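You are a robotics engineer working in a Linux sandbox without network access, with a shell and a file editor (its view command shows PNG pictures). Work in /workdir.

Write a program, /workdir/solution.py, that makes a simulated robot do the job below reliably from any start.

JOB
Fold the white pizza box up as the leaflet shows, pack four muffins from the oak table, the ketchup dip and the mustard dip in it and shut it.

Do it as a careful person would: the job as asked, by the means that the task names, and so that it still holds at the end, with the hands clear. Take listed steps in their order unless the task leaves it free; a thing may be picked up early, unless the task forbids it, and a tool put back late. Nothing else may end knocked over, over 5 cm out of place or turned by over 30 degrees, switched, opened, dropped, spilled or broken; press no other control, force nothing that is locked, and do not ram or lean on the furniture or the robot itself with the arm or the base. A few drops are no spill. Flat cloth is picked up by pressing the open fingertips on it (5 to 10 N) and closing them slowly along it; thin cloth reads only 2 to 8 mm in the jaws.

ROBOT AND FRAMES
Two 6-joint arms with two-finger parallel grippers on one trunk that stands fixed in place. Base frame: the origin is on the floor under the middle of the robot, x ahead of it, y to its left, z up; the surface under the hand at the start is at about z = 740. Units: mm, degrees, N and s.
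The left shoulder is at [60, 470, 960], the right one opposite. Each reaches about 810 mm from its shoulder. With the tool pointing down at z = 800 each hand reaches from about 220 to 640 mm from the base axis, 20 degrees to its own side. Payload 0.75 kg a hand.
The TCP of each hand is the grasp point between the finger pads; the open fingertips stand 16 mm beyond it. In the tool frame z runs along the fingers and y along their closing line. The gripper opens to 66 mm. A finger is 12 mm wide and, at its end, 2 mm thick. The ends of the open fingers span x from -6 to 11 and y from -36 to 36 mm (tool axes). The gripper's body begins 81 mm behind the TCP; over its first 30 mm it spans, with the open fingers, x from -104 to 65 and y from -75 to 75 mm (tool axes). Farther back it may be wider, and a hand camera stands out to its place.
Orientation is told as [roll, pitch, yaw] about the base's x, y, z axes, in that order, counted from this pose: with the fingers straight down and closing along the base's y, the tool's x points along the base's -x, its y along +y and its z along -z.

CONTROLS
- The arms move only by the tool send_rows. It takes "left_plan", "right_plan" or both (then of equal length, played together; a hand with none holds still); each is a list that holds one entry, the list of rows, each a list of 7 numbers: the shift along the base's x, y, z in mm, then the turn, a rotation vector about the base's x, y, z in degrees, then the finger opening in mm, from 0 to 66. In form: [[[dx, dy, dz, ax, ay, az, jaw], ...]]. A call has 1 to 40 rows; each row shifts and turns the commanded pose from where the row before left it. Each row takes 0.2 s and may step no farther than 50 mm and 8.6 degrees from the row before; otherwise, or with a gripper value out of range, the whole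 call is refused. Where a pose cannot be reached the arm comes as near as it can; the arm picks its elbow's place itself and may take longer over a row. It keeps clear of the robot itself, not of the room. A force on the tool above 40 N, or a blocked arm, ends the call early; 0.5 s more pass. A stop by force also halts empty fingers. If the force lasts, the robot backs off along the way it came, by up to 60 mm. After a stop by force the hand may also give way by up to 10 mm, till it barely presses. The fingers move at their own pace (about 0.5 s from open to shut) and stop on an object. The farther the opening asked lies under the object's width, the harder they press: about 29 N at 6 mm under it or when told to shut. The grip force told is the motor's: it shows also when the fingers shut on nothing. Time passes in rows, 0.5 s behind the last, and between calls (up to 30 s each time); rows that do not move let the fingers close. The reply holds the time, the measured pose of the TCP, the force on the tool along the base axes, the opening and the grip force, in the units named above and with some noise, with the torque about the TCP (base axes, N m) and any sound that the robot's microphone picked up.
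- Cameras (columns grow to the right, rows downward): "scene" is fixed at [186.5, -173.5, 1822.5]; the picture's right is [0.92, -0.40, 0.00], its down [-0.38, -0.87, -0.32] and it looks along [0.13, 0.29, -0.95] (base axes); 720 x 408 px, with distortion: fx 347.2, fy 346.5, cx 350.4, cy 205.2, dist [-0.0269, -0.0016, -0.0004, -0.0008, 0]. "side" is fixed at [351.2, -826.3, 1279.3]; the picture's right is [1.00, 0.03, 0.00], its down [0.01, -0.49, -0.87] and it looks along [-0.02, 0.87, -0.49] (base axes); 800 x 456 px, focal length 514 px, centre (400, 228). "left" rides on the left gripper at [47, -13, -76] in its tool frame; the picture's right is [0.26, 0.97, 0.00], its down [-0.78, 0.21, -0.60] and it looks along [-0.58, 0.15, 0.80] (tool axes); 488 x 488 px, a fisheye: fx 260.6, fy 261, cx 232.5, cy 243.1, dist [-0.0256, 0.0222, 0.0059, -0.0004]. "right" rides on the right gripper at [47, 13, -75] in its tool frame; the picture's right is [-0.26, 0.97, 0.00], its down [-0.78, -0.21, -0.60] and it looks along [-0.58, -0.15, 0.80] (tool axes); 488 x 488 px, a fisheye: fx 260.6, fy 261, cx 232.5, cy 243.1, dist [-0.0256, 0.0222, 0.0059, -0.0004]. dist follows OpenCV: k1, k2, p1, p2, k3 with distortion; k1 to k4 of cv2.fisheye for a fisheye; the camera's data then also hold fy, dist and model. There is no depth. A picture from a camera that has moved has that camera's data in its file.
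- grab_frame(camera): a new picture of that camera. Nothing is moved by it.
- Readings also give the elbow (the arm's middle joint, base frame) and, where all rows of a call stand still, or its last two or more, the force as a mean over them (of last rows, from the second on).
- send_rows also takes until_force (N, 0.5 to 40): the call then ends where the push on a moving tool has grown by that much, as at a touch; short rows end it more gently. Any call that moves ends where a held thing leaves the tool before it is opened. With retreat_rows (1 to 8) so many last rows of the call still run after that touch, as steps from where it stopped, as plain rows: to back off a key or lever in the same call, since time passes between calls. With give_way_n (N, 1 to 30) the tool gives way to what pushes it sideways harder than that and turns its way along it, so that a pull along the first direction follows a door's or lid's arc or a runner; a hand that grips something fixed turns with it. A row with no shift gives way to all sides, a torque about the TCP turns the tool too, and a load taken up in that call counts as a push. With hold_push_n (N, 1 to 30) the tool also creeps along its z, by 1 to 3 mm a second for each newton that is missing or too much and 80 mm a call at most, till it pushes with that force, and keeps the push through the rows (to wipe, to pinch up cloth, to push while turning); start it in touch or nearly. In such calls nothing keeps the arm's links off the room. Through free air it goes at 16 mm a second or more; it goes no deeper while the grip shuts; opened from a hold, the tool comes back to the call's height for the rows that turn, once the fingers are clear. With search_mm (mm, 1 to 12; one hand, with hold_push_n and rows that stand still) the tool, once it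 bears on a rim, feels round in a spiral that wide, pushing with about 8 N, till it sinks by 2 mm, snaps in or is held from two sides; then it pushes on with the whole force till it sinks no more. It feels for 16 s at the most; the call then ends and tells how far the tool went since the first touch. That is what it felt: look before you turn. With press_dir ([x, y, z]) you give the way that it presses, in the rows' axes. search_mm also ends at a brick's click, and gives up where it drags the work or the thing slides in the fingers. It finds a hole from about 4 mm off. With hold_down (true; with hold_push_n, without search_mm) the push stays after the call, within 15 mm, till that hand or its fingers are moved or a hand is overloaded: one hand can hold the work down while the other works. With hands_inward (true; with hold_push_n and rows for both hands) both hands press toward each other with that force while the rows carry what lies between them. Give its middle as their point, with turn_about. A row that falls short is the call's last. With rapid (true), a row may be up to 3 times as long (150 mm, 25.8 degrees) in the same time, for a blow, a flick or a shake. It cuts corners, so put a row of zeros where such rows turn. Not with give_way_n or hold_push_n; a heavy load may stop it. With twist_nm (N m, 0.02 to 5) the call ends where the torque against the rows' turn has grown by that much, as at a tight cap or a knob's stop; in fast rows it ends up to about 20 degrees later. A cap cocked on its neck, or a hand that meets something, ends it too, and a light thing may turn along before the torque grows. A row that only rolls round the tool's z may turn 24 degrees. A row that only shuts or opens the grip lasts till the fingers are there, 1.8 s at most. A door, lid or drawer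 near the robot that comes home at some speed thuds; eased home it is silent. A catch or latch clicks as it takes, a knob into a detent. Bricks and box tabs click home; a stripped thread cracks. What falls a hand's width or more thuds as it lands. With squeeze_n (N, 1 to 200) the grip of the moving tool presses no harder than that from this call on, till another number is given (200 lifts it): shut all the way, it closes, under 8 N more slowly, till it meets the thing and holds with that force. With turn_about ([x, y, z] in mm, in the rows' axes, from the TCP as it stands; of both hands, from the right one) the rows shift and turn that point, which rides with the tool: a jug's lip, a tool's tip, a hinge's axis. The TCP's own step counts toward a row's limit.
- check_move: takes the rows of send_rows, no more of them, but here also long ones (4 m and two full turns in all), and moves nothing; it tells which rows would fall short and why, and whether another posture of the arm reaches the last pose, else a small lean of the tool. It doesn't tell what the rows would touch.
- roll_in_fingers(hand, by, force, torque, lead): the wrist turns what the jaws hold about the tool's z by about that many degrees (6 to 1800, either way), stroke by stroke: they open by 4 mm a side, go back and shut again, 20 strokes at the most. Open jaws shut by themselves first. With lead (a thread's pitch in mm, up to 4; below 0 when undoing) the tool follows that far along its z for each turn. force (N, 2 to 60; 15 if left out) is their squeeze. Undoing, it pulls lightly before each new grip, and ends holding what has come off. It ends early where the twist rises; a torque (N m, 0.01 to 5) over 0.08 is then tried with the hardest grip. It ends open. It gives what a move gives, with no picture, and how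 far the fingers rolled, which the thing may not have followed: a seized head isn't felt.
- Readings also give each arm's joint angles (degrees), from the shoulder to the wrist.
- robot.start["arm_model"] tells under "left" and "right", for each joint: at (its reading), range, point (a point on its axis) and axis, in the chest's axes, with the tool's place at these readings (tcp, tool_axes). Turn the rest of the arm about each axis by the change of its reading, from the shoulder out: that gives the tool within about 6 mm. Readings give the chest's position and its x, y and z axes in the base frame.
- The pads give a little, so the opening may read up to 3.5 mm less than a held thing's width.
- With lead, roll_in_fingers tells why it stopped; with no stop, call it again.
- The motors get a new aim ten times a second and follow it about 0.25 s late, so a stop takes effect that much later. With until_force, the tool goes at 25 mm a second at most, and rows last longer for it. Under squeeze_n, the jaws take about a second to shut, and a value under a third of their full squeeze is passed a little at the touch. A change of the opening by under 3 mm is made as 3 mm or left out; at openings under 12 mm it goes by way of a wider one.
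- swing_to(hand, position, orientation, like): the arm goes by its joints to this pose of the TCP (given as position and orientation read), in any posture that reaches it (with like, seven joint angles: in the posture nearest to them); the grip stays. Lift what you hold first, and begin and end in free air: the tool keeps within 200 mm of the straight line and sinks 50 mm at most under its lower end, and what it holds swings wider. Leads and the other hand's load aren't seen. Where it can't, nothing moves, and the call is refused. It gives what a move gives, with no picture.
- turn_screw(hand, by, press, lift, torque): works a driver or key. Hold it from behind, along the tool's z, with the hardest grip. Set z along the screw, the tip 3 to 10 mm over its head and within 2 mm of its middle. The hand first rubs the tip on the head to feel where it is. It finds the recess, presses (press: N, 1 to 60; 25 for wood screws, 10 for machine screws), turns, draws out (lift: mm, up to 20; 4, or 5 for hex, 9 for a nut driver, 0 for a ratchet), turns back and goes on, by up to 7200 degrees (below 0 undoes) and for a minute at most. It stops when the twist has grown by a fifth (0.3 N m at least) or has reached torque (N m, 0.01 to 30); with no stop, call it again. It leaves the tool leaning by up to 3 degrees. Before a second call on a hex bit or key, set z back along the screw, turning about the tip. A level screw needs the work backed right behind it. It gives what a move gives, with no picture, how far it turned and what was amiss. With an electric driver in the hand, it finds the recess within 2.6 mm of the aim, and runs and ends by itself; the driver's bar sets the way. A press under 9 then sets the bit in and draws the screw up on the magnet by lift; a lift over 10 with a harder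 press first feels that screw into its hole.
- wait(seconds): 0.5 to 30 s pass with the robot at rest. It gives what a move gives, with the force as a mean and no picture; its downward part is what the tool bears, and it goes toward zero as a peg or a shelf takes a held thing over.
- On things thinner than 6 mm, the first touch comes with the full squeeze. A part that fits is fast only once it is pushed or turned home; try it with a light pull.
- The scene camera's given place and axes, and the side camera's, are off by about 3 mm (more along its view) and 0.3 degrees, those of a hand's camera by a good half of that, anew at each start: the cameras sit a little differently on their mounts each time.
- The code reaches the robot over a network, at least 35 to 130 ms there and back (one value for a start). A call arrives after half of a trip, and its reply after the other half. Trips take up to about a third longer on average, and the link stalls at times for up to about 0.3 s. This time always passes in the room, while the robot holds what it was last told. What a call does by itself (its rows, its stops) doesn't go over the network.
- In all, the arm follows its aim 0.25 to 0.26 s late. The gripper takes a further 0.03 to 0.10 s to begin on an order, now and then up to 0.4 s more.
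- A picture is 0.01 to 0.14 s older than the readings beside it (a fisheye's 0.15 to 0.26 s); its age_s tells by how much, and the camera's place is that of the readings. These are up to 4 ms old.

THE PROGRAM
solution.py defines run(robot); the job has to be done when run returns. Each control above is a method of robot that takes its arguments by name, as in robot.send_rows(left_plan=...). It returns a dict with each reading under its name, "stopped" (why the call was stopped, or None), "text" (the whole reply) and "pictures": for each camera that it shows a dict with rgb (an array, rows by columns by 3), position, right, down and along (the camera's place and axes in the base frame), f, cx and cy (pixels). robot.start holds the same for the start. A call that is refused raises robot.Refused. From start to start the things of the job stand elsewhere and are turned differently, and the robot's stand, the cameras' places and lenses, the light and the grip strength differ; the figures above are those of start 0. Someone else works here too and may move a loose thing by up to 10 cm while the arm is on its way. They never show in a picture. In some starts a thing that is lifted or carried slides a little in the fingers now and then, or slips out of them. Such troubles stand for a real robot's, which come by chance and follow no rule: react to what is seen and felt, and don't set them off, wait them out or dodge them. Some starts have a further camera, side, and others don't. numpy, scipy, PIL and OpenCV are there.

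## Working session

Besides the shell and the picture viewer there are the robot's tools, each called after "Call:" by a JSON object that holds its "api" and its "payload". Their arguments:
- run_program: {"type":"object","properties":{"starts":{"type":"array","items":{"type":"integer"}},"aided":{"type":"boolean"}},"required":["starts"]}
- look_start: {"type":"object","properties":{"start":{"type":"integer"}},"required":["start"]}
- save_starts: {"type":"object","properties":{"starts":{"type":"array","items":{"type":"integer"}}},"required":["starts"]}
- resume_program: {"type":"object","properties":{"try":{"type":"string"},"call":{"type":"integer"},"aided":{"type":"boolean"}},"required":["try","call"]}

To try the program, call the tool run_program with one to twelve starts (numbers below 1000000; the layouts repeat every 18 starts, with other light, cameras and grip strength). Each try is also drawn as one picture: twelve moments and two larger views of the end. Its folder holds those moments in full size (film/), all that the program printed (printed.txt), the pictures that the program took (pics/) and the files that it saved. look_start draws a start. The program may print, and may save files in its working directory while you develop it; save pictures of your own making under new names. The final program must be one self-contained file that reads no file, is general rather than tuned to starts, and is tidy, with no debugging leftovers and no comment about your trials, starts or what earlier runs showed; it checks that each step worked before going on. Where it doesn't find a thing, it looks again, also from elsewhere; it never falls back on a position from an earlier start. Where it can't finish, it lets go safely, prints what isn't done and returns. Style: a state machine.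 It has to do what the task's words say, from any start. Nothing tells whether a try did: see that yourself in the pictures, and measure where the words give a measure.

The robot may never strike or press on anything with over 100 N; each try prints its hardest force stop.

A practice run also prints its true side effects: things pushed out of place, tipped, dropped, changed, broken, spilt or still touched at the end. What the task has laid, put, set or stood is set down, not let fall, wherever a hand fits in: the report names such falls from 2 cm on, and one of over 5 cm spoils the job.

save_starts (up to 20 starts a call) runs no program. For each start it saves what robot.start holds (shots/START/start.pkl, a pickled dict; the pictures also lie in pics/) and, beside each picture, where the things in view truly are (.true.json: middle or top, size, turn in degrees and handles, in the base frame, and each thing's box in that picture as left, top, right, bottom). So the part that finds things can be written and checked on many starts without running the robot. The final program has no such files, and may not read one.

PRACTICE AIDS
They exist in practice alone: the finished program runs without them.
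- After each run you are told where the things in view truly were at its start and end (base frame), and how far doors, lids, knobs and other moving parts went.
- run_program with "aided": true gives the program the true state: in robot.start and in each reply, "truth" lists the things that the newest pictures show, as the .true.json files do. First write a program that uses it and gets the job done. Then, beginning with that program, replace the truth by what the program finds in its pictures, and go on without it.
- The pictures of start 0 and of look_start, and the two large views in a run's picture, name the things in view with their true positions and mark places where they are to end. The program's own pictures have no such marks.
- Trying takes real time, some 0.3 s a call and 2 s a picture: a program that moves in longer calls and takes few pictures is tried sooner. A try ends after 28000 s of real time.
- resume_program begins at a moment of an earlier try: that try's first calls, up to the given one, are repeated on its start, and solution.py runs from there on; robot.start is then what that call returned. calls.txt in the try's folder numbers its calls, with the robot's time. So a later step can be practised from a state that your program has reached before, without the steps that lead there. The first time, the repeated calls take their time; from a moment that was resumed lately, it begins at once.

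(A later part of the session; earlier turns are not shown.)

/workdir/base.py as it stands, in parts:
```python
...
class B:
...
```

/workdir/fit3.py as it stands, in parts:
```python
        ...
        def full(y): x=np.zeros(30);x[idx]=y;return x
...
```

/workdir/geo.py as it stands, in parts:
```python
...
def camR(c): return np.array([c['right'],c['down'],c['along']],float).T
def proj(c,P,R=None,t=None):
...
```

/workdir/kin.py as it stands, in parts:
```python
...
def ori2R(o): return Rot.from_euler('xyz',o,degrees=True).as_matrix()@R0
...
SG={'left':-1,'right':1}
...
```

View /workdir/tmp/m.png

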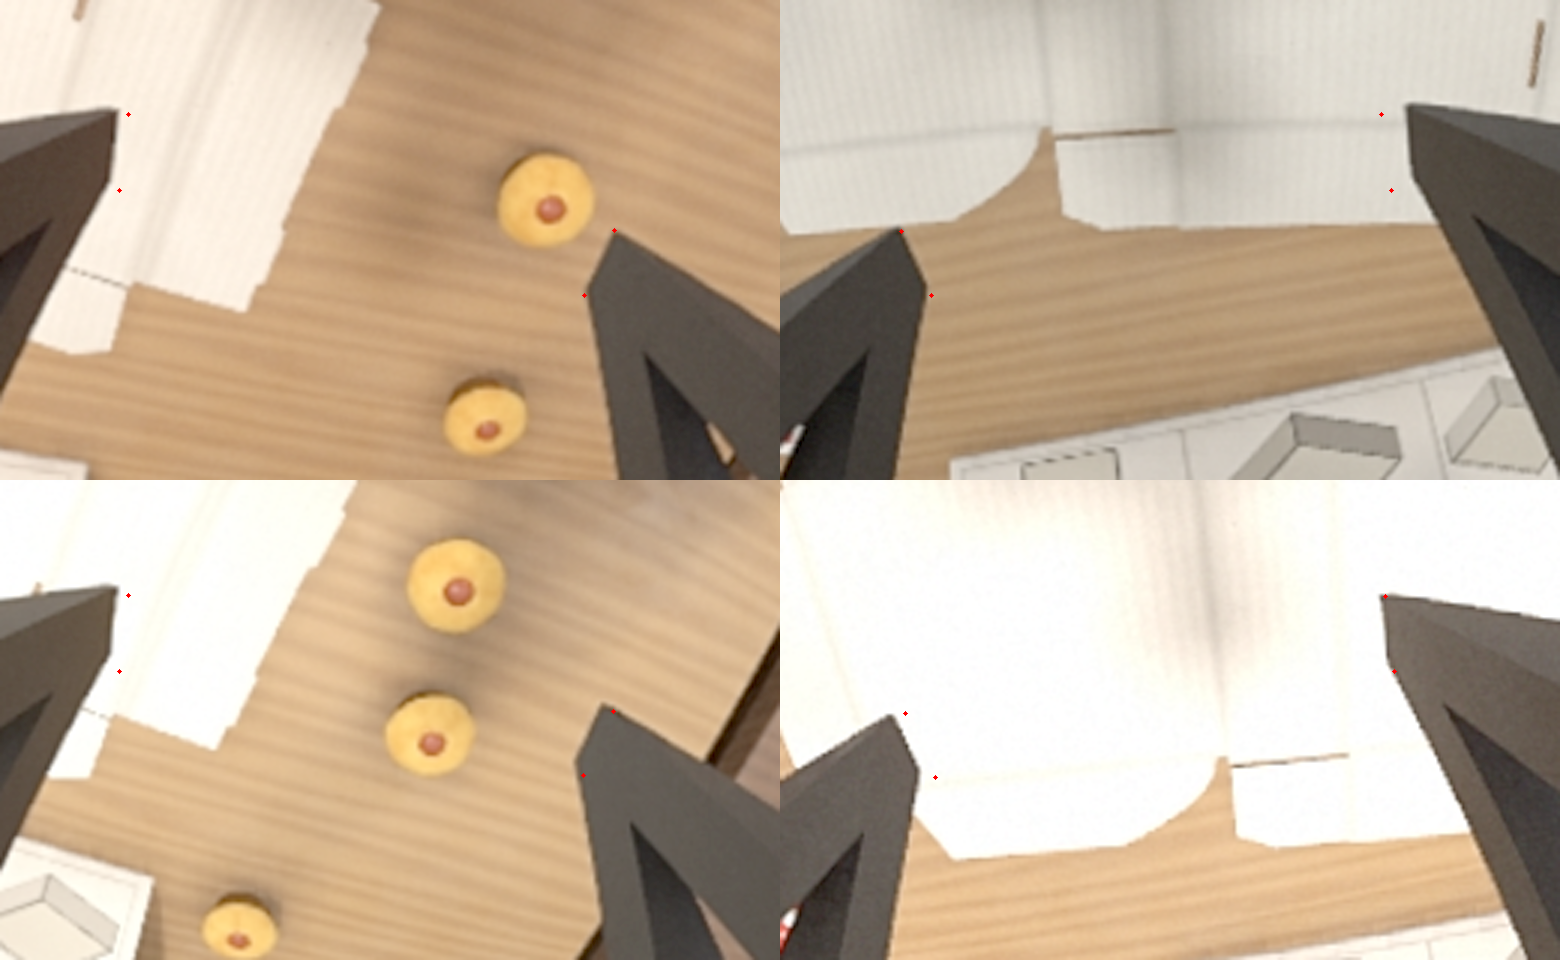

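```bash
cd /workdir; cat > fit4.py <<'E'
import pickle
from geo import *
from kin import *
from scipy.ndimage import map_coordinates
from scipy.optimize import least_squares
np.set_printoptions(precision=2,suppress=True,linewidth=200)
log=pickle.load(open('runs/003_start12/log.pkl','rb'))
MT={}
for h in SG:
    t=[];Rs=[]
    for l in log:
        if l['cam']==h:
            p=np.array(l['read'][h+'_position']);R=ori2R(l['read'][h+'_orientation']);t.append(R.T@(l['pic']['position']-p));Rs.append(R.T@camR(l['pic']))
    MT[h]=(Rot.from_matrix(np.array(Rs)).mean().as_matrix(),np.median(t,0)); print(h,MT[h][1],np.std(t,0),MT[h][0].T)
V=[]
for s in range(18):
    d=pickle.load(open(f'shots/{s}/start.pkl','rb'))
    for h in SG: V.append(dict(h=h,c=d['pictures'][h],g=np.sqrt(cv2.GaussianBlur(d['pictures'][h]['rgb'].max(2).astype(np.float32),(0,0),.7)),w=d[h+'_width'],x=np.zeros(3)))
# corners: A(-x tip), B(+x tip), C(-x root), D(+x outer root); y counted from the half opening
X0=np.array([[-2,0,16],[9,0,16],[-14,2.5,-20],[17,16,-20.]])
def pts(X,w):
    P=[];T=[]
    for sg in(1,-1):
        Y=(X+[0,w/2,0])*[1,sg,1]
        for a,b,n in((2,0,12),(0,1,6),(1,3,12)):
            for t in np.linspace(.2,.8,n) if n==6 else np.linspace(.08,.92,n): P.append(Y[a]+(Y[b]-Y[a])*t);T.append((Y[b]-Y[a])*sg)
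    return np.array(P),np.array(T)
def pj(v,P,x): return proj(v['c'],P,MT[v['h']][0],MT[v['h']][1]+x)
X=X0.copy()
for rg in(14,8,4,3,2):
    for v in V:
        P,T=pts(X,v['w']);uv=pj(v,P,v['x']);tg=pj(v,P+T*.01,v['x'])-uv;n=np.c_[tg[:,1],-tg[:,0]];n/=np.linalg.norm(n,axis=1)[:,None]
        n*=np.sign(((pj(v,P*[1,0,1],v['x'])[14:16].mean(0)-uv[14:16].mean(0))*n[14]).sum())
        s=np.arange(-rg-1,rg+1.01,.25);q=uv[:,None]+s[None,:,None]*n[:,None];g=map_coordinates(v['g']**2,[q[...,1],q[...,0]],order=1)
        gr=g[:,8:]-g[:,:-8];i=gr.argmax(1);v['ok']=gr.max(1)>20;v['tgt']=uv+s[4+i][:,None]*n;v['n']=n
    def res(y):
        Xn=y[:12].reshape(4,3);o=y[12:].reshape(-1,3)
        return np.concatenate([((pj(v,pts(Xn,v['w'])[0],o[k])-v['tgt'])*v['n']).sum(1)*v['ok']/.3 for k,v in enumerate(V)]+[o.ravel()/2,o.mean(0)*100,((Xn-X0)/[[3,3,3],[3,3,3],[3,1,.1],[3,3,.1]]).ravel()])
    r=least_squares(res,np.r_[X.ravel(),np.concatenate([v['x'] for v in V])],loss='soft_l1',max_nfev=8)
    X=r.x[:12].reshape(4,3)
    for k,v in enumerate(V): v['x']=r.x[12+3*k:15+3*k]
    print(rg,np.median(np.abs(r.fun[:60*36]))*.3,np.mean([v['ok'].mean() for v in V]))
print(X);O=np.array([v['x'] for v in V]);print(O.std(0),O[::2].mean(0),O[1::2].mean(0),O[24:26])
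E
python3 fit4.py
```

```text
left [ 47.38 -12.08 -75.24] [0.44 0.42 0.17] [[ 0.26  0.97  0.  ]
 [-0.78  0.21 -0.6 ]
 [-0.58  0.15  0.8 ]]
right [ 46.73  12.48 -75.66] [0.54 0.74 0.22] [[-0.26  0.97  0.  ]
 [-0.78 -0.21 -0.6 ]
 [-0.58 -0.15  0.8 ]]
14 0.40026733125463143 0.9893518518518518
8 0.1730759218110543 0.988425925925926
4 0.19016452461398844 0.9861111111111112
3 0.2003648716755457 0.9856481481481482
2 0.22622725016372042 0.9856481481481482
[[ -0.23  -0.67  14.35]
 [  9.56  -0.38  15.  ]
 [-12.71   2.73 -20.  ]
 [ 15.92  17.05 -20.  ]]
[1.16 1.17 1.69] [-0.61 -0.08 -0.12] [ 0.61 -0.25  0.12] [[-1.66 -0.56  1.3 ]
 [ 0.94 -1.59 -1.76]]
```

```bash
cd /workdir; mkdir -p src; cat > src/a_core.py <<'E'
import numpy as np
import cv2
from scipy.ndimage import gaussian_filter1d, map_coordinates
from scipy.optimize import least_squares
from scipy.spatial.transform import Rotation

TABLE = 740.0
CARD = 3.0
FLOOR = TABLE + CARD


class Failed(Exception):
    """A step that cannot be finished."""


# ---------------------------------------------------------------- geometry

def vec(*a):
    return np.array(a, float)


def unit(v):
    v = np.asarray(v, float)
    return v / np.linalg.norm(v, axis=-1, keepdims=True)


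def sind(a):
    return np.sin(np.radians(a))


def cosd(a):
    return np.cos(np.radians(a))


def atand(y, x):
    return np.degrees(np.arctan2(y, x))


def rx(a):
    return np.array([[1, 0, 0], [0, cosd(a), -sind(a)], [0, sind(a), cosd(a)]])


def ry(a):
    return np.array([[cosd(a), 0, sind(a)], [0, 1, 0], [-sind(a), 0, cosd(a)]])


def rz(a):
    return np.array([[cosd(a), -sind(a), 0], [sind(a), cosd(a), 0], [0, 0, 1]])


def turn(v):
    return cv2.Rodrigues(np.radians(np.asarray(v, float)))[0]


def turn_of(R):
    return Rotation.from_matrix(R).as_rotvec(degrees=True)


DOWN = np.diag([-1.0, 1.0, -1.0])


# -------------------------------------------------------------------- arms

HANDS = ("left", "right")
TIP = vec(4.5, 0, 15.5)                       # middle of the fingertips' ends, tool frame
JOINT_LOW = vec(-172, -100, 12, -172, 6, -172)
JOINT_HIGH = vec(172, 68, 170, 172, 122, 172)
DEAD_BAND = vec(0.18, 1.2, 0.45, 0.28, 0.35, 0.15)
CAL_SIGMA = vec(*[0.5] * 3, *[2.0] * 3, *[0.25] * 3, *[5.0] * 3, *[0.25] * 3, *[1.8] * 3)


class Arm:
    """One arm: its kinematics, its calibration and the command it was last given.

    Poses are those of the fingertips' middle. `cal` holds the joints' zero
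    errors, the turn and shift of the arm's foot, and those of the camera's mount.
    """

    def __init__(self, name, start):
        self.name = name
        self.sign = -1 if name == "left" else 1
        self.shoulder = vec(60, -470 * self.sign, 960)
        self.cal = np.zeros(18)
        self.bias = np.zeros(6)
        self.slack = np.zeros(6)
        self.jaw = 66.0
        camera = start["pictures"][name]
        self.read(start)
        self.mount_R = self.read_R.T @ camera_axes(camera)
        self.mount_p = vec(47.05, 12.3 * self.sign, -75.45) - TIP
        self.restart()

    def read(self, reply):
        angles = reply[self.name + "_orientation"]
        self.read_R = Rotation.from_euler("xyz", angles, degrees=True).as_matrix() @ DOWN
        self.read_p = np.array(reply[self.name + "_position"]) + self.read_R @ TIP
        q = np.array(reply[self.name + "_joint angles"], float)[[0, 1, 3, 4, 5, 6]]
        fine = self.solve(self.read_p, self.read_R)
        self.q = fine if fine is not None and np.abs(fine - q).max() < 3 else q
        self.width = reply[self.name + "_width"]
        self.force = np.array(reply[self.name + "_force"])

    def restart(self):
        """Take the command to be where the arm is, as at the start and after a stop."""
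        self.cmd = (self.read_p, self.read_R)
        self.aim = self.q.copy()
        self.bias = np.zeros(6)
        self.slack = np.zeros(6)

    def links(self, q):
        upper = rz(self.sign * q[0]) @ ry(q[1])
        elbow = self.shoulder + upper @ vec(60, 0, 300)
        fore = upper @ ry(q[2])
        wrist = elbow + 300 * fore[:, 2]
        R = fore @ rz(self.sign * q[3]) @ ry(q[4]) @ rz(self.sign * q[5])
        return elbow, wrist, wrist + R @ (TIP + vec(0, 0, 200)), R

    def solve(self, p, R):
        w = p - R @ (TIP + vec(0, 0, 200)) - self.shoulder
        reach, upper, crook = np.linalg.norm(w), np.hypot(60, 300), atand(60, 300)
        if not 50 < reach < upper + 300:
            return None
        heading = atand(w[1], w[0])
        lift = np.degrees(np.arccos((upper ** 2 + reach ** 2 - 300 ** 2) / (2 * upper * reach)))
        bend = np.degrees(np.arccos((reach ** 2 - upper ** 2 - 300 ** 2) / (600 * upper)))
        q2, q3 = atand(np.hypot(w[0], w[1]), w[2]) - lift - crook, bend + crook
        M = (rz(heading) @ ry(q2 + q3)).T @ R
        return vec(self.sign * heading, q2, q3, self.sign * atand(M[1, 2], M[0, 2]),
                   np.degrees(np.arccos(np.clip(M[2, 2], -1, 1))), self.sign * atand(M[2, 1], -M[2, 0]))

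    def pose(self, q=None, cal=None):
        """The true pose at these joint readings."""
        cal = self.cal if cal is None else cal
        p, R = self.links((self.q if q is None else q) + cal[:6])[2:]
        foot = turn(cal[6:9])
        return self.shoulder + foot @ (p - self.shoulder) + cal[9:12], foot @ R

    def joints(self, p, R):
        """The joint readings for a true pose, or None out of reach."""
        foot = turn(self.cal[6:9])
        q = self.solve(self.shoulder + foot.T @ (p - self.cal[9:12] - self.shoulder), foot.T @ R)
        if q is None:
            return None
        q = q - self.cal[:6]
        return q if (q > JOINT_LOW).all() and (q < JOINT_HIGH).all() else None

    def camera(self, q, cal=None):
        cal = self.cal if cal is None else cal
        p, R = self.pose(q, cal)
        return R @ turn(cal[12:15]) @ self.mount_R, p + R @ (self.mount_p + cal[15:18])

    def row(self, aim, jaw):
        """The rows that take the joints to `aim`, leading each joint by its dead band."""
        self.slack = np.clip(self.slack + (aim - self.aim) / 0.15, -1, 1)
        self.aim, self.jaw = aim, jaw
        p, R = self.links(aim + self.bias + DEAD_BAND * self.slack)[2:]
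        step = np.r_[(p - R @ TIP) - (self.cmd[0] - self.cmd[1] @ TIP), turn_of(R @ self.cmd[1].T)]
        self.cmd = (p, R)
        return np.r_[step, jaw]


# ----------------------------------------------------------------- cameras

def camera_axes(picture):
    return Rotation.from_matrix(np.array([picture["right"], picture["down"], picture["along"]]).T).as_matrix()


class View:
    """A picture with the camera's model and pose."""

    def __init__(self, picture, arm=None):
        self.arm = arm
        self.rgb = cv2.GaussianBlur(np.asarray(picture["rgb"], np.float32), (0, 0), 0.7)
        self.R, self.p = camera_axes(picture), np.array(picture["position"], float)
        self.focal = vec(picture["f"], picture.get("fy", picture["f"]))
        self.centre = vec(picture["cx"], picture["cy"])
        self.dist = np.r_[picture.get("dist", []), np.zeros(5)]
        self.fisheye = picture.get("model") == "fisheye"
        self.clear = np.ones(self.rgb.shape[:2], np.float32)
        if arm:
            R = self.R @ arm.mount_R.T
            q = arm.solve(self.p - R @ arm.mount_p, R)
            self.q = q if q is not None and np.abs(q - arm.q).max() < 5 else arm.q
            self.width = arm.width
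            self.place()
            self.mask_hand()

    def place(self, cal=None):
        self.R, self.p = self.arm.camera(self.q, cal)

    def mask_hand(self):
        """Blank out the hand's own fingers and body, and the fisheye's dark corners."""
        h, w = self.clear.shape
        y, x = np.mgrid[:h, :w]
        self.clear[np.hypot(x - self.centre[0], y - self.centre[1]) > 1.08 * self.focal[0]] = 0
        self.clear[int(self.centre[1] + 0.72 * self.focal[1]):] = 0
        for side in (1, -1):
            for part in finger_parts(self.width, side):
                a, b = np.triu_indices(len(part), 1)
                t = np.linspace(0, 1, 8)[:, None, None]
                points = (part[a] * t + part[b] * (1 - t)).reshape(-1, 3)
                uv = self.project(points, self.arm.mount_R, self.arm.mount_p + self.arm.cal[15:18])
                hull = cv2.convexHull(uv.round().astype(np.int32))
                cv2.fillConvexPoly(self.clear, hull, 0)
                cv2.polylines(self.clear, [hull], True, 0, 14)

    def project(self, P, R=None, p=None):
        Q = (np.asarray(P, float) - (self.p if p is None else p)) @ (self.R if R is None else R)
        k = self.dist
        if self.fisheye:
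            r = np.hypot(Q[..., 0], Q[..., 1]) + 1e-9
            t = np.arctan2(r, Q[..., 2])
            t2 = np.minimum(t * t, 2.5)
            xy = Q[..., :2] * (t * (1 + t2 * (k[0] + t2 * (k[1] + t2 * (k[2] + t2 * k[3])))) / r)[..., None]
        else:
            x, y = np.moveaxis(Q[..., :2] / np.maximum(Q[..., 2:], 1e-3), -1, 0)
            r2 = np.minimum(x * x + y * y, 3)
            s = 1 + r2 * (k[0] + r2 * (k[1] + r2 * k[4]))
            xy = np.stack([x * s + 2 * k[2] * x * y + k[3] * (r2 + 2 * x * x),
                           y * s + k[2] * (r2 + 2 * y * y) + 2 * k[3] * x * y], -1)
        return xy * self.focal + self.centre

    def sample(self, uv):
        """Colours at these pixels, and whether each shows the room."""
        flat = np.clip(uv, -1e4, 1e4).reshape(-1, uv.shape[-2], 2).astype(np.float32)
        rgb = cv2.remap(self.rgb, flat, None, cv2.INTER_LINEAR)
        clear = cv2.remap(self.clear, flat, None, cv2.INTER_LINEAR) > 0.99
        return rgb.reshape(*uv.shape[:-1], 3), clear.reshape(uv.shape[:-1])

    def plan(self, xs, ys, z):
        """The picture as a map of the level z: rows go along x, columns along y."""
        X, Y = np.meshgrid(xs, ys, indexing="ij")
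        return self.sample(self.project(np.stack([X, Y, np.full(X.shape, z)], -1)))


def finger_parts(width, side):
    """Convex pieces of one finger, in the fingertip frame."""
    y = width / 2
    blade = [(-5, y - 0.5, 0), (5, y - 0.5, 0), (-5, y + 1.5, 0), (5, y + 1.5, 0), (-30, y + 5, -70),
             (26, y + 5, -70), (-30, y + 26, -70), (26, y + 26, -70), (-26, y + 26, -58), (22, y + 26, -58)]
    block = [(x, y + d, z) for x in (-30, 26) for d in (4, 26) for z in (-68, -94)]
    return [np.array(part, float) * (1, side, 1) for part in (blade, block)]
E
cat > src/b_blank.py <<'E'


# --------------------------------------------------------------- the blank

# Box frame: origin in the middle of the bottom's upper face, y toward the front
# wall, z up. The outline runs along the +x half from the front to the lid's flap.
OUTLINE = [(0, 215.9), (33, 215.9), (33, 218.9), (67, 218.9), (67, 215.9), (86.1, 215.9), (88.9, 160.3),
           (88.9, 153.6), (96, 153.6), (136.7, 153.6), (146.8, 133.4), (146.8, 93.6), (148.8, 93.6),
           (148.8, -93.6), (146.8, -93.6), (146.8, -133.4), (136.7, -153.6), (98, -153.6), (93, -157),
           (98, -162.6), (106, -168), (118, -182), (136, -213.6), (136, -310.8), (88, -329.7), (87, -337),
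           (82.2, -337), (70.6, -384.8), (0, -384.8)]
SLITS = [((94, 150), (94, 96)), ((93.5, -96), (93.5, -150)), ((33, 90.4), (67, 90.4))]


def edge_samples(segments, step=4.0):
    """Points along both mirror images of the segments, with the outward normals."""
    points, normals = [], []
    for a, b in np.array(segments, float):
        length = np.linalg.norm(b - a)
        d = (b - a) / length
        for t in np.linspace(2.5, length - 2.5, int(length / step)) if length > 8 else ():
            for s in (1, -1):
                points.append((s * (a + d * t)[0], (a + d * t)[1], 0))
                normals.append((-s * d[1], d[0], 0))
    return np.array(points), np.array(normals)


RIM_P, RIM_N = edge_samples(list(zip(OUTLINE, OUTLINE[1:])))
SLIT_P, SLIT_N = edge_samples(SLITS)
BLANK_P, BLANK_N = np.r_[RIM_P, SLIT_P], np.r_[RIM_N, SLIT_N]
BLANK_SLIT = np.arange(len(BLANK_P)) >= len(RIM_P)


def place(pose, P):
    """Box-frame points in the base frame; pose is (x, y, heading)."""
    return np.asarray(P, float) @ rz(pose[2]).T + vec(pose[0], pose[1], FLOOR)


def paleness(rgb):
    return (rgb[..., 2] + 4) / (rgb[..., 0] + 4)


def find_edges(view, P, N, slit, reach):
    """Search along each point's normal for the card's edge, or for a dark slit.

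    Returns which points found one, where in the picture, and the normals there.
    """
    uv = view.project(P)
    along = view.project(P + np.cross(N, (0, 0, 1))) - uv
    normal = unit(along[:, ::-1] * (1, -1) + 1e-9)
    normal *= np.sign(((view.project(P + N) - uv) * normal).sum(1))[:, None]
    s = np.arange(-reach - 5, reach + 5.01, 0.5)
    rgb, clear = view.sample(uv[:, None] + s[:, None] * normal[:, None])
    blue, pale = rgb[..., 2], paleness(rgb)
    wide = gaussian_filter1d(blue, 2.0, axis=1)

    def at(a, shift):
        return a[:, 10 + shift:len(s) - 10 + shift]

    step = at(blue, -2) - at(blue, 2)
    is_step = at(clear, -6) & at(clear, 6) & (at(pale, -6) > at(pale, 6) + 0.14) & (at(pale, -6) > 0.6)
    dip = np.minimum(at(blue, -10), at(blue, 10)) - at(wide, 0)
    is_dip = at(clear, -10) & at(clear, 10) & (at(pale, -10) > 0.66) & (at(pale, 10) > 0.66)
    slit = slit[:, None]
    score = np.where(slit, dip * is_dip, step * is_step) / (at(blue, -6) + 20)
    peak = np.where(slit, -at(wide, 0), step)
    best, rows = score.argmax(1), np.arange(len(P))
    found = (score[rows, best] > 0.1) & (best > 0) & (best < score.shape[1] - 1)
    best = np.clip(best, 1, score.shape[1] - 2)
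    y0, y1, y2 = (peak[rows, best + k] for k in (-1, 0, 1))
    fine = np.clip(0.5 * (y0 - y2) / np.minimum(y0 - 2 * y1 + y2, -1e-3), -1, 1)
    return found, uv + (s[10 + best] + 0.5 * fine)[:, None] * normal, normal


def robust_step(residual, x, sigma, prior, prior_sigma, rounds=3):
    """Gauss-Newton rounds on pixel residuals with a Cauchy loss and a Gaussian prior."""
    W = np.diag(1 / np.asarray(prior_sigma, float) ** 2)
    for _ in range(rounds):
        e = residual(x)
        J = np.stack([(residual(x + d * 0.01) - e) / 0.01 for d in np.eye(len(x))], 1)
        w = 1 / (sigma ** 2 + e ** 2)
        x = x - np.linalg.solve(J.T @ (w[:, None] * J) + W, J.T @ (w * e) + W @ (x - prior))
    return x


def search_blank(view):
    """Match the flat blank's shape over the whole table. Returns its pose and the match's share."""
    cell = 6.0
    xs, ys = np.arange(-200, 1000, cell), np.arange(-800, 800, cell)
    rgb, seen = view.plan(xs, ys, FLOOR)
    pale, light = paleness(rgb), rgb.max(-1)
    ahead = seen & (xs[:, None] > 220) & (xs[:, None] < 620) & (np.abs(ys) < 450)
    wood = ahead & (pale < np.percentile(pale[ahead], 40))
    card = np.clip((pale - np.median(pale[wood]) - 0.2) / 0.12, -1, 1)
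    card *= seen & (light > 0.7 * np.median(light[wood]))
    shape = np.array(OUTLINE + [(-x, y) for x, y in OUTLINE[::-1]])
    best = (-1.0, None)
    for heading in np.arange(-180, 180, 3.0):
        mask = np.zeros((111, 111), np.uint8)
        corners = (shape + (0, 84)) @ rz(heading)[:2, :2].T / cell + 55
        cv2.fillPoly(mask, [corners[:, ::-1].round().astype(np.int32)], 1)
        ring = cv2.dilate(mask, np.ones((7, 7), np.uint8)) - mask
        edge = mask - cv2.erode(mask, np.ones((7, 7), np.uint8))
        template = (mask / mask.sum() + edge / edge.sum() - ring / ring.sum()).astype(np.float32) / 3
        score = cv2.matchTemplate(card.astype(np.float32), template, cv2.TM_CCORR)
        _, top, _, (j, i) = cv2.minMaxLoc(score)
        if top > best[0]:
            best = (top, vec(*(vec(xs[i + 55], ys[j + 55]) + rz(heading)[:2, :2] @ (0, 84)), heading))
    return best[1], best[0]


def fit_flat(views, pose, use=None, reaches=(8, 5, 3, 2), spread=(30, 30, 10)):
    """Refine the box's pose on the edges of its parts that lie flat. Returns it and the points that fit."""
    use = np.ones(len(BLANK_P), bool) if use is None else use
    P, N, slit = BLANK_P[use], BLANK_N[use], BLANK_SLIT[use]
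    guess = pose
    for reach in reaches:
        hits = [find_edges(v, place(pose, P), N @ rz(pose[2]).T, slit, reach) for v in views]

        def residual(x):
            return np.concatenate([((v.project(place(x, P[ok])) - uv[ok]) * n[ok]).sum(1)
                                   for v, (ok, uv, n) in zip(views, hits)])

        pose = robust_step(residual, pose, max(0.4, reach / 5), guess, spread)
    return pose, int((np.abs(residual(pose)) < 1).sum())


# ------------------------------------------------------------- calibration

FINGER_EDGE = np.array([(-12.7, 2.7, -20), (-0.2, -0.7, 14.4), (9.6, -0.4, 15.0), (15.9, 17.0, -20)]) - TIP


def fit_mount(views):
    """How far the hand's camera sits off its given place, from the outline of the fingertips."""
    arm, shift = views[0].arm, np.zeros(3)
    P, T = [], []
    for side in (1, -1):
        corners = (FINGER_EDGE + (0, views[0].width / 2, 0)) * (1, side, 1)
        for k, ts in enumerate((np.linspace(0.08, 0.92, 12), np.linspace(0.2, 0.8, 6), np.linspace(0.08, 0.92, 12))):
            P += [corners[k] + (corners[k + 1] - corners[k]) * t for t in ts]
            T += [(corners[k + 1] - corners[k]) * side] * len(ts)
    P, T = np.array(P), np.array(T)
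    light = np.mean([v.rgb.max(2) for v in views], 0)

    def pixels(points, x):
        return views[0].project(points, arm.mount_R, arm.mount_p + x)

    for reach in (14, 8, 4, 2):
        uv = pixels(P, shift)
        normal = unit((pixels(P + 0.01 * T, shift) - uv)[:, ::-1] * (1, -1))
        normal *= np.sign((pixels(P[14] * (1, 0, 1), shift) - uv[14]) @ normal[14])
        s = np.arange(-reach - 1, reach + 1.01, 0.25)
        line = uv[:, None] + s[:, None] * normal[:, None]
        profile = map_coordinates(light, [line[..., 1], line[..., 0]], order=1)
        rise = profile[:, 8:] - profile[:, :-8]
        edge, ok = uv + s[4 + rise.argmax(1)][:, None] * normal, rise.max(1) > 15
        shift = robust_step(lambda x: ((pixels(P, x) - edge) * normal).sum(1) * ok,
                            shift, max(0.4, reach / 5), np.zeros(3), [2.0] * 3)
    return shift


def fit_camera(view, pose):
    """Move one hand camera's pose till the blank's edges fit. Returns the points that do."""
    P, N = place(pose, BLANK_P), BLANK_N @ rz(pose[2]).T
    R0, p0, x = view.R, view.p, np.zeros(6)
    for reach in (30, 20, 12, 8, 5, 3):
        ok, uv, n = find_edges(view, P, N, BLANK_SLIT, reach)

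        def residual(y):
            return ((view.project(P[ok], turn(y[:3]) @ R0, p0 + y[3:]) - uv[ok]) * n[ok]).sum(1)

        x = robust_step(residual, x, max(0.5, reach / 5), np.zeros(6), [2.5] * 3 + [8] * 3)
        view.R, view.p = turn(x[:3]) @ R0, p0 + x[3:]
    return int((np.abs(residual(x)) < 1).sum())


def calibrate(arms, views, pose):
    """Fit both arms' errors and the blank's pose to the hands' pictures of the flat blank.

    The views start from their own best camera poses. Returns the pose and each view's share of fitting points.
    """
    mounts = [fit_mount([v for v in views if v.arm is arm]) for arm in arms]
    prior = np.concatenate([np.r_[np.zeros(15), m] for m in mounts] + [pose])
    sigma = np.concatenate([np.r_[CAL_SIGMA[:15], [0.3] * 3] for _ in arms] + [vec(8, 8, 1)])
    x = np.concatenate([np.r_[arm.cal[:15], m] for arm, m in zip(arms, mounts)] + [pose])
    for reach, noise in ((3, 8.0), (6, 2.0), (4, 1.0), (3, 0.6), (2, 0.6)):
        hits = [find_edges(v, place(x[-3:], BLANK_P), BLANK_N @ rz(x[-1]).T, BLANK_SLIT, reach) for v in views]

        def residuals(y):
            cal = {arm: y[18 * k:18 * k + 18] for k, arm in enumerate(arms)}
            return [((v.project(place(y[-3:], BLANK_P[ok]), *v.arm.camera(v.q, cal[v.arm])) - uv[ok]) * n[ok]).sum(1)
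                    for v, (ok, uv, n) in zip(views, hits)]

        x = robust_step(lambda y: np.concatenate(residuals(y)), x, noise, prior, sigma / 4)
        for k, arm in enumerate(arms):
            arm.cal = x[18 * k:18 * k + 18]
        for v in views:
            v.place()
    return x[-3:], [float(np.mean(np.abs(e) < 1.5)) if len(e) else 0.0 for e in residuals(x)]
E
sed -i 's/prior, sigma \/ 4)/prior, sigma \/ 3)/' src/b_blank.py
cat > t_blank.py <<'E'
import pickle,json,time
exec(open('src/a_core.py').read()+open('src/b_blank.py').read())
np.set_printoptions(precision=2,suppress=True,linewidth=200)
for s in range(18):
    d=pickle.load(open(f'shots/{s}/start.pkl','rb')); b=json.load(open(f'shots/{s}/pics/000_scene.true.json'))['things'][0]
    v=View(d['pictures']['scene']); t=time.time(); p,sc=search_blank(v); p2,n=fit_flat([v],p,reaches=(5,3,2))
    T=vec(*b['centre'][:2],(b['yaw']%360)-180); print(s,T,p-T,round(sc,2),p2-T,n,round(time.time()-t,2))
log=pickle.load(open('runs/003_start12/log.pkl','rb'));d=pickle.load(open('shots/12/start.pkl','rb'))
v=View(log[0]['pic']);pose,_=fit_flat([v],search_blank(v)[0]);print(pose)
for sel in (slice(0,6),slice(6,12),slice(12,18),slice(0,22)):
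    arms=[Arm(h,d) for h in HANDS];V=[]
    for a in arms:
        for l in [l for l in log if l['cam']==a.name][sel]:
            a.read(l['read']);V.append(View(l['pic'],a)); fit_camera(V[-1],pose)
    t=time.time();p,q=calibrate(arms,V,pose);print(p,np.array(q)[:12],time.time()-t)
    for a in arms: print(a.cal,a.pose(vec(50,35,85,0,55,0))[0]-place(p,[0,0,0]),a.pose(vec(40,20,110,20,35,60))[0]-place(p,[0,0,0]))
cv2.imwrite('tmp/m.png',np.hstack([v.rgb*(.5+.5*v.clear[...,None]) for v in (V[1],V[-3])])[...,::-1].astype(np.uint8))
E
python3 t_blank.py
```

```text
0 [354. 143. -15.] [-4.26 -3.86  0.  ] 0.66 [-2.43 -1.67 -0.15] 332 0.12
1 [326. -14. -11.] [-2.86 -1.03  2.  ] 0.5 [-7.91  2.57  0.13] 229 0.12
2 [343. 114.  35.] [ 5.25 -3.55 -2.  ] 0.65 [ 0.78 -3.79 -0.33] 361 0.11
3 [397. -93. -12.] [2.46 5.16 0.  ] 0.69 [3.51 3.77 0.19] 359 0.11
4 [400. 115.  -5.] [ 2.78 -3.46 -1.  ] 0.65 [ 0.07 -2.64  0.19] 388 0.11
5 [401. -60.   2.] [ 0.6  -2.12  1.  ] 0.76 [ 4.22 -0.49  0.39] 327 0.11
6 [452. -42.  23.] [-2.17  2.74  1.  ] 0.67 [1.22 0.92 0.02] 309 0.11
7 [427.  12. -10.] [ 2.46  2.16 -2.  ] 0.68 [ 0.61  1.65 -0.26] 410 0.11
8 [405.  -1. -40.] [ 5.86 -1.72  1.  ] 0.55 [ 6.58 -5.98  0.36] 273 0.11
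9 [429.  92.  -4.] [-0.6   7.88  1.  ] 0.71 [-2.31  5.39  0.03] 404 0.11
10 [347.  45.  29.] [-7.    7.75  1.  ] 0.65 [-4.76  8.93  0.41] 342 0.12
11 [459. -15.  10.] [ 5.86 -0.03 -1.  ] 0.77 [ 2.72 -2.55  0.2 ] 462 0.12
12 [385. 121.  16.] [-0.74 -5.86 -1.  ] 0.67 [-1.66 -3.48  0.23] 363 0.12
13 [332.  71. -21.] [ 2.1  -6.58  0.  ] 0.56 [ 1.5  -4.37  0.67] 264 0.12
14 [373. -10.  12.] [ 9.54 12.16  0.  ] 0.69 [ 7.82 11.07  0.68] 396 0.12
15 [422. -30.   7.] [-0.78  3.54 -1.  ] 0.65 [-2.7   4.71 -0.26] 413 0.12
16 [460.  38.  -8.] [ 1.14  0.97 -1.  ] 0.74 [-0.58 -0.66 -0.48] 409 0.12
17 [457.  71.   0.] [-3.  5.  0.] 0.61 [-1.1   4.08  0.31] 302 0.12
[383.26 117.59  16.17]
[386.44 121.62  16.3 ] [1. 1. 1. 1. 1. 1. 1. 1. 1. 1. 1. 1.] 0.9309811592102051
[-0.31  0.07 -0.27  0.79  0.91 -1.98  0.17 -0.09  0.08  1.6  -0.27  0.27 -0.08 -0.08  0.03 -1.38 -0.27  1.69] [ -6.68 -28.83  63.42] [-11.71  25.72  84.02]
[-0.04  0.14 -0.49  0.46 -1.09  3.14  0.12  0.15 -0.01 -2.84 -1.3  -0.57 -0.01 -0.26 -0.05  0.42 -1.26 -1.82] [  -7.84 -207.1    64.19] [ -10.25 -264.6    85.63]
[386.24 122.34  16.3 ] [1. 1. 1. 1. 1. 1. 1. 1. 1. 1. 1. 1.] 0.9347164630889893
[-0.35  0.29 -0.21  0.69  0.9  -1.94  0.   -0.12  0.09  1.87 -0.63  1.25 -0.09 -0.09  0.04 -1.33 -0.3   1.74] [ -6.14 -29.19  63.49] [-11.44  25.26  84.05]
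[-0.06  0.15 -0.48  0.55 -1.05  3.08  0.2   0.02 -0.01 -3.04 -1.23 -1.46 -0.03 -0.18 -0.05  0.47 -1.27 -1.82] [  -7.72 -207.69   64.36] [ -10.12 -265.18   85.76]
[385.71 121.99  16.18] [1. 1. 1. 1. 1. 1. 1. 1. 1. 1. 1. 1.] 0.9294693470001221
[-0.24  0.06 -0.17  0.69  0.77 -1.85  0.17  0.01  0.06  1.83  0.23  1.2  -0.06 -0.07  0.1  -1.49 -0.37  1.62] [ -6.33 -28.87  63.46] [-11.37  25.82  84.05]
[ 0.06  0.17 -0.28  0.56 -1.37  3.31  0.07  0.01  0.01 -2.78 -1.95  0.49 -0.05 -0.19 -0.03  0.56 -1.27 -1.89] [  -7.99 -207.68   64.43] [ -10.15 -265.48   86.1 ]
[386.31 121.95  16.23] [1. 1. 1. 1. 1. 1. 1. 1. 1. 1. 1. 1.] 3.441526412963867
[-0.31  0.21 -0.26  0.72  0.88 -1.95  0.08 -0.1   0.08  1.76 -0.15  0.94 -0.09 -0.09  0.08 -1.41 -0.34  1.77] [ -6.37 -28.87  63.53] [-11.5   25.65  84.12]
[-0.01  0.27 -0.41  0.49 -1.15  3.28  0.29 -0.03 -0.   -2.94 -1.56 -1.35  0.01 -0.18 -0.09  0.38 -1.2  -2.03] [  -8.05 -207.48   63.99] [ -10.49 -265.04   85.4 ]
```

View /workdir/tmp/m.png

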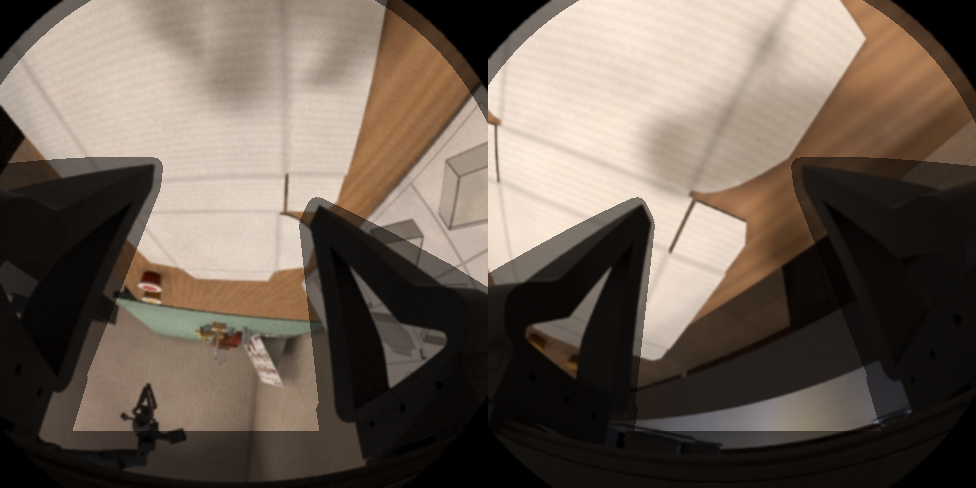

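```bash
cd /workdir
cat > src/c_rig.py <<'E'


# ------------------------------------------------------------------ motion

def frame(pointing, closing):
    """The tool's axes with the fingers along `pointing` and the jaws' line near `closing`."""
    z = unit(pointing)
    x = unit(np.cross(closing, z))
    return np.stack([x, np.cross(z, x), z], 1)


def leaning(heading, tilt):
    """The direction `tilt` degrees off straight down, toward `heading`."""
    return vec(sind(tilt) * cosd(heading), sind(tilt) * sind(heading), -cosd(tilt))


class Rig:
    """Both arms and the cameras, behind the robot's calls."""

    def __init__(self, robot):
        self.robot = robot
        self.left, self.right = self.arms = [Arm(name, robot.start) for name in HANDS]
        self.scene_pose = None

    def look(self, arm=None):
        name = arm.name if arm else "scene"
        view = View(self.robot.grab_frame(camera=name)["pictures"][name], arm)
        if not arm and self.scene_pose:
            view.R, view.p = self.scene_pose
        return view

    def play(self, aims, **options):
        """Send joint aims, {arm: [(joints, jaw), ...]}, as rows. Returns why it stopped early, if it did."""
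        rows = {arm: [] for arm in aims}
        for step in zip(*aims.values()):
            steps = [arm.row(*aim) for arm, aim in zip(aims, step)]
            parts = int(max(max(np.linalg.norm(s[:3]) / 48, np.linalg.norm(s[3:6]) / 8.3) for s in steps)) + 1
            for arm, s in zip(aims, steps):
                rows[arm] += [[float(v) for v in (*(s[:6] / parts), s[6])]] * parts
        for k in range(0, len(next(iter(rows.values()))), 40):
            reply = self.robot.send_rows(**{a.name + "_plan": [r[k:k + 40]] for a, r in rows.items()}, **options)
            self.note(reply)
            if reply["stopped"]:
                for arm in aims:
                    arm.restart()
                return reply["stopped"]
        return None

    def note(self, reply):
        self.reply = reply
        for arm in self.arms:
            arm.read(reply)

    def wait(self, seconds):
        self.note(self.robot.wait(seconds=seconds))

    def move(self, paths, speed=100.0, **options):
        """Take the fingertips in straight lines through poses: {arm: [(point, axes, jaw), ...]}."""
        aims = {arm: [] for arm in paths}
        last = {arm: (arm.aim, arm.jaw) for arm in paths}
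        for keys in zip(*paths.values()):
            goals, count = {}, 1
            for arm, (p, R, jaw) in zip(paths, keys):
                q = arm.joints(p, R)
                if q is None:
                    raise Failed(f"the {arm.name} hand cannot reach {np.round(p)}")
                goals[arm] = (q, jaw)
                way = np.linalg.norm(p - arm.pose(last[arm][0])[0]) / (0.2 * speed)
                count = max(count, way, np.abs(q - last[arm][0]).max() / min(7.0, 2 + 0.04 * speed))
            for arm in paths:
                for t in np.linspace(0, 1, int(np.ceil(count)) + 1)[1:]:
                    aims[arm].append((self.between(arm, last[arm][0], goals[arm][0], t),
                                      last[arm][1] + t * (goals[arm][1] - last[arm][1])))
            last = goals
        return self.play(aims, **options)

    @staticmethod
    def between(arm, qa, qb, t):
        """Joints part of the way along a straight line, with the wrist rolling evenly."""
        q = qa + t * (qb - qa)
        (pa, Ra), (pb, Rb) = arm.pose(qa), arm.pose(qb)
        for _ in range(2):
            R = frame(Ra[:, 2] + t * (Rb[:, 2] - Ra[:, 2]), arm.pose(q)[1][:, 1])
            straight = arm.joints(pa + t * (pb - pa), R)
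            if straight is None:
                break
            q = np.r_[straight[:5], q[5]]
        return q

    def settle(self, *arms, tolerance=1.0, tries=3):
        """In free air, learn what the joints lack of their aim and make it good."""
        for _ in range(tries):
            off = [a for a in arms if np.linalg.norm(a.pose()[0] - a.pose(a.aim)[0]) > tolerance]
            if not off:
                break
            for arm in off:
                lack = arm.aim - arm.q
                arm.bias += np.clip(lack, -3, 3) * np.where(lack * arm.slack < 0, 0.7, 0.9)
                arm.slack = np.where(np.abs(lack) > 0.12, np.sign(lack), arm.slack)
            self.play({arm: [(arm.aim, arm.jaw)] * 2 for arm in off})
E
cat > src/x_dev.py <<'E'


# ---- development helpers
import pickle
np.set_printoptions(precision=1, suppress=True, linewidth=200)
LOG = open('log.txt', 'w')
def say(*a): print(*a, file=LOG, flush=True)
def angles(reply):
    return {t['name'][16:]: t['now'] for t in reply.get('truth') or [] if 'now' in t and t['name'].startswith('white pizza')}
def boxtruth(reply):
    return [(t['centre'], t['yaw'], t['tilt']) for t in reply.get('truth') or [] if t['name'] == 'white pizza box']
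def local(pose, p): return rz(pose[2]).T @ (p - vec(pose[0], pose[1], FLOOR))
def rep(rig, pose, tag, *arms):
    r = rig.reply
    say(tag, 't', r['time_s'], r['stopped'] or '', [l for l in r['text'].split('\n') if 'sound' in l or 'heard' in l] or '', {k: v for k, v in angles(r).items() if abs(v) > 0.5}, boxtruth(r))
    for a in arms: say('    ', a.name, 'aim', local(pose, a.pose(a.aim)[0]), 'at', local(pose, a.pose()[0]), 'w', a.width, 'F', a.force @ rz(pose[2]))
def snap(rig, *cams):
    for c in cams: rig.reply = dict(rig.reply, truth=rig.robot.grab_frame(camera=c).get('truth'))
def keep(rig, pose): pickle.dump((pose, [dict(a.__dict__) for a in rig.arms]), open('state.pkl', 'wb'))
def restore(robot, path):
    rig = Rig(robot); pose, ds = pickle.load(open(path, 'rb'))
    for a, d in zip(rig.arms, ds): a.__dict__.update(d)
    rig.note(robot.start)
    return rig, pose
def setup(robot):
    rig = Rig(robot); L, R = rig.arms
    park = {a: (vec(300, -430 * a.sign, 930), DOWN, 66) for a in rig.arms}
    rig.move({a: [park[a]] for a in rig.arms}, speed=200)
    v = rig.look(); pose = fit_flat([v], search_blank(v)[0])[0]
    views = []
    for a in rig.arms:
        y0 = 60 if a is L else -110
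        for (x, y, z, dh, tilt, roll) in ((0, 0, 110, 0, 10, 0), (50, 30, 70, 30, 35, 40), (-50, 0, 80, -25, 35, -40), (-30, -30, 110, 10, 15, -85), (20, 0, 80, -10, 40, 0), (30, 20, 100, 0, 15, 85)):
            p = place(pose, (x, y0 - y * a.sign, z)); hd = atand(*(p - a.shoulder)[[1, 0]])
            for extra in (0, 10, 20, 30):
                Rr = frame(leaning(hd + dh * a.sign, tilt + extra), rz(hd) @ (0, 1, 0)) @ rz(roll * a.sign)
                if a.joints(p, Rr) is not None: break
            else: continue
            rig.move({a: [(p, Rr, 66)] * 3}, speed=150); views.append(rig.look(a)); fit_camera(views[-1], pose)
        rig.move({a: [park[a]]}, speed=200)
    pose, q = calibrate(rig.arms, views, pose); say('pose', pose, np.array(q)); say(L.cal, R.cal)
    return rig, pose
E
cat > mk.sh <<'E'
#!/bin/bash
cd /workdir; cat src/[a-w]_*.py src/x_dev.py $1 > solution.py; python3 -m py_compile solution.py
E
chmod +x mk.sh
cat > exp.py <<'E'
def run(robot):
    rig, pose = setup(robot); keep(rig, pose)
E
./mk.sh exp.py
```

```text
(no output)
```

Call:
{"api": "run_program", "payload": {"starts": [12], "aided": true}}

```text
start 12: the program ran to its end; ended at 65 s after 28 calls; force stops 0; side effects: none; picture: runs/006_start12/film.png
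truly, at the start (base frame, mm): white pizza box middle [385.0, 121.0, 741.0], turned -164.0 degrees; muffin middle [571.0, 278.0, 756.0], turned 50.0 degrees; white pizza box inside top [385.0, 119.0, 743.0], turned -164.0 degrees; muffin middle [573.0, 392.0, 756.0], turned 145.0 degrees; muffin middle [393.0, 402.0, 756.0], turned 9.0 degrees; muffin middle [299.0, 394.0, 756.0], turned -26.0 degrees; ketchup dip middle [334.0, -292.0, 755.0], turned -6.0 degrees; mustard dip middle [317.0, -419.0, 755.0], turned 23.0 degrees; white pizza box left front ear middle [466.0, 272.0, 741.0], turned to -0.0 degrees (shut 90.0, open 0.0); white pizza box inner wall middle [333.0, 302.0, 741.0], turned to -0.0 degrees (shut 90.0, open 0.0); white pizza box wall top middle [341.0, 272.0, 741.0], turned to -0.0 degrees (shut 90.0, open 0.0); white pizza box right back ear middle [304.0, -30.0, 741.0], turned to 0.0 degrees (shut 90.0, open 0.0); white pizza box front wall middle [350.0, 241.0, 741.0], turned to -0.0 degrees (shut 90.0, open 0.0); white pizza box right side middle [270.0, 87.0, 741.0], turned to 0.0 degrees (shut 90.0, open 0.0); white pizza box back wall middle [420.0, 0.0, 741.0], turned to -0.0 degrees (shut 90.0, open 0.0); white pizza box right lid wing middle [349.0, -149.0, 741.0], turned to 0.0 degrees (shut 90.0, open 0.0)
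truly, at the end (base frame, mm): white pizza box middle [385.0, 121.0, 741.0], turned -164.0 degrees; muffin middle [571.0, 278.0, 756.0], turned 50.0 degrees; white pizza box inside top [385.0, 119.0, 743.0], turned -164.0 degrees; muffin middle [573.0, 392.0, 756.0], turned 145.0 degrees; muffin middle [393.0, 402.0, 756.0], turned 9.0 degrees; muffin middle [299.0, 394.0, 756.0], turned -26.0 degrees; ketchup dip middle [334.0, -292.0, 755.0], turned -6.0 degrees; mustard dip middle [317.0, -419.0, 755.0], turned 23.0 degrees; white pizza box inner wall middle [333.0, 302.0, 741.0], turned to -0.0 degrees (shut 90.0, open 0.0); white pizza box wall top middle [341.0, 272.0, 741.0], turned to -0.0 degrees (shut 90.0, open 0.0); white pizza box front wall middle [350.0, 241.0, 741.0], turned to -0.0 degrees (shut 90.0, open 0.0); white pizza box left front ear middle [466.0, 272.0, 741.0], turned to -0.0 degrees (shut 90.0, open 0.0); white pizza box right front ear middle [236.0, 205.0, 741.0], turned to -0.0 degrees (shut 90.0, open 0.0); white pizza box lid flap middle [485.0, -226.0, 741.0], turned to 0.0 degrees (shut 90.0, open 0.0); white pizza box right lid wing middle [349.0, -149.0, 741.0], turned to 0.0 degrees (shut 90.0, open 0.0); white pizza box left side middle [500.0, 154.0, 741.0], turned to 0.0 degrees (shut 90.0, open 0.0)
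truly, parts that move: white pizza box left front ear turns from 90 (shut) to 0 (open) degrees: -0 at the start, -0 to -0 on the way, -0 at the end; white pizza box inner wall turns from 90 (shut) to 0 (open) degrees: -0 at the start, -0 to -0 on the way, -0 at the end; white pizza box wall top turns from 90 (shut) to 0 (open) degrees: -0 at the start, -0 to -0 on the way, -0 at the end; white pizza box right back ear turns from 90 (shut) to 0 (open) degrees: 0 at the start, 0 to 0 on the way, 0 at the end; white pizza box front wall turns from 90 (shut) to 0 (open) degrees: -0 at the start, -0 to -0 on the way, -0 at the end; white pizza box right side turns from 90 (shut) to 0 (open) degrees: 0 at the start, 0 to 0 on the way, 0 at the end; white pizza box back wall turns from 90 (shut) to 0 (open) degrees: -0 at the start, -0 to -0 on the way, -0 at the end; white pizza box right lid wing turns from 90 (shut) to 0 (open) degrees: 0 at the start, 0 to 0 on the way, 0 at the end
```

```bash
cd /workdir; cat runs/006_start12/log.txt; cat > exp.py <<'E'
def run(robot):
    rig, pose = restore(robot, '/workdir/runs/006_start12/state.pkl'); L, R = rig.arms
    B = rz(pose[2]); W = lambda *p: place(pose, p)
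    Rh = B @ frame(leaning(50, 30), (-0.77, 0.64, 0))
    rig.move({R: [(W(0, -70, 80), Rh, 0), (W(0, -70, 15), Rh, 0)]}); rep(rig, pose, 'over', R)
    rig.settle(R); rep(rig, pose, 'settled', R)
    for z in (6, 3, 0, -3, -8, -14):
        rig.move({R: [(W(0, -70, z), Rh, 0)]}, speed=30); rep(rig, pose, 'press', R)
    Rl = B @ frame(leaning(-90, 25), (cosd(10), 0, -sind(10)))
    def tip(x, z, y=55, jaw=30): return (W(x, y, z) - Rl[:, 1] * jaw / 2 - Rl[:, 0] * 5, Rl, jaw)
    rig.move({L: [tip(155, 80), tip(155, 10)]}); rep(rig, pose, 'over', L)
    rig.settle(L); rep(rig, pose, 'settled', L)
    for z in (3, 0, -3, -6):
        rig.move({L: [tip(155, z)]}, speed=30); rep(rig, pose, 'down', L)
    for x in (150, 146, 142, 138):
        rig.move({L: [tip(x, -5)]}, speed=30); rep(rig, pose, 'in', L)
    snap(rig, 'left')
    for z in (0, 5, 10, 20):
        rig.move({L: [tip(138 - z * .2, z)]}, speed=30); snap(rig, 'left'); rep(rig, pose, 'up', L)
    snap(rig, 'side', 'right'); keep(rig, pose)
E
./mk.sh exp.py
```

```text
pose [385.9 121.9  16.2] [1. 1. 1. 1. 1. 1. 1. 1. 1. 1. 1. 1.]
[-0.3 -0.1 -0.2  0.7  0.9 -1.9  0.2  0.1  0.1  1.7  0.2  0.6 -0.1 -0.1  0.1 -1.5 -0.3  1.7] [ 0.  -0.  -0.3  0.6 -1.2  3.2  0.   0.1  0.  -2.8 -1.9 -0.2  0.  -0.2  0.   0.5 -1.4 -1.7]
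```

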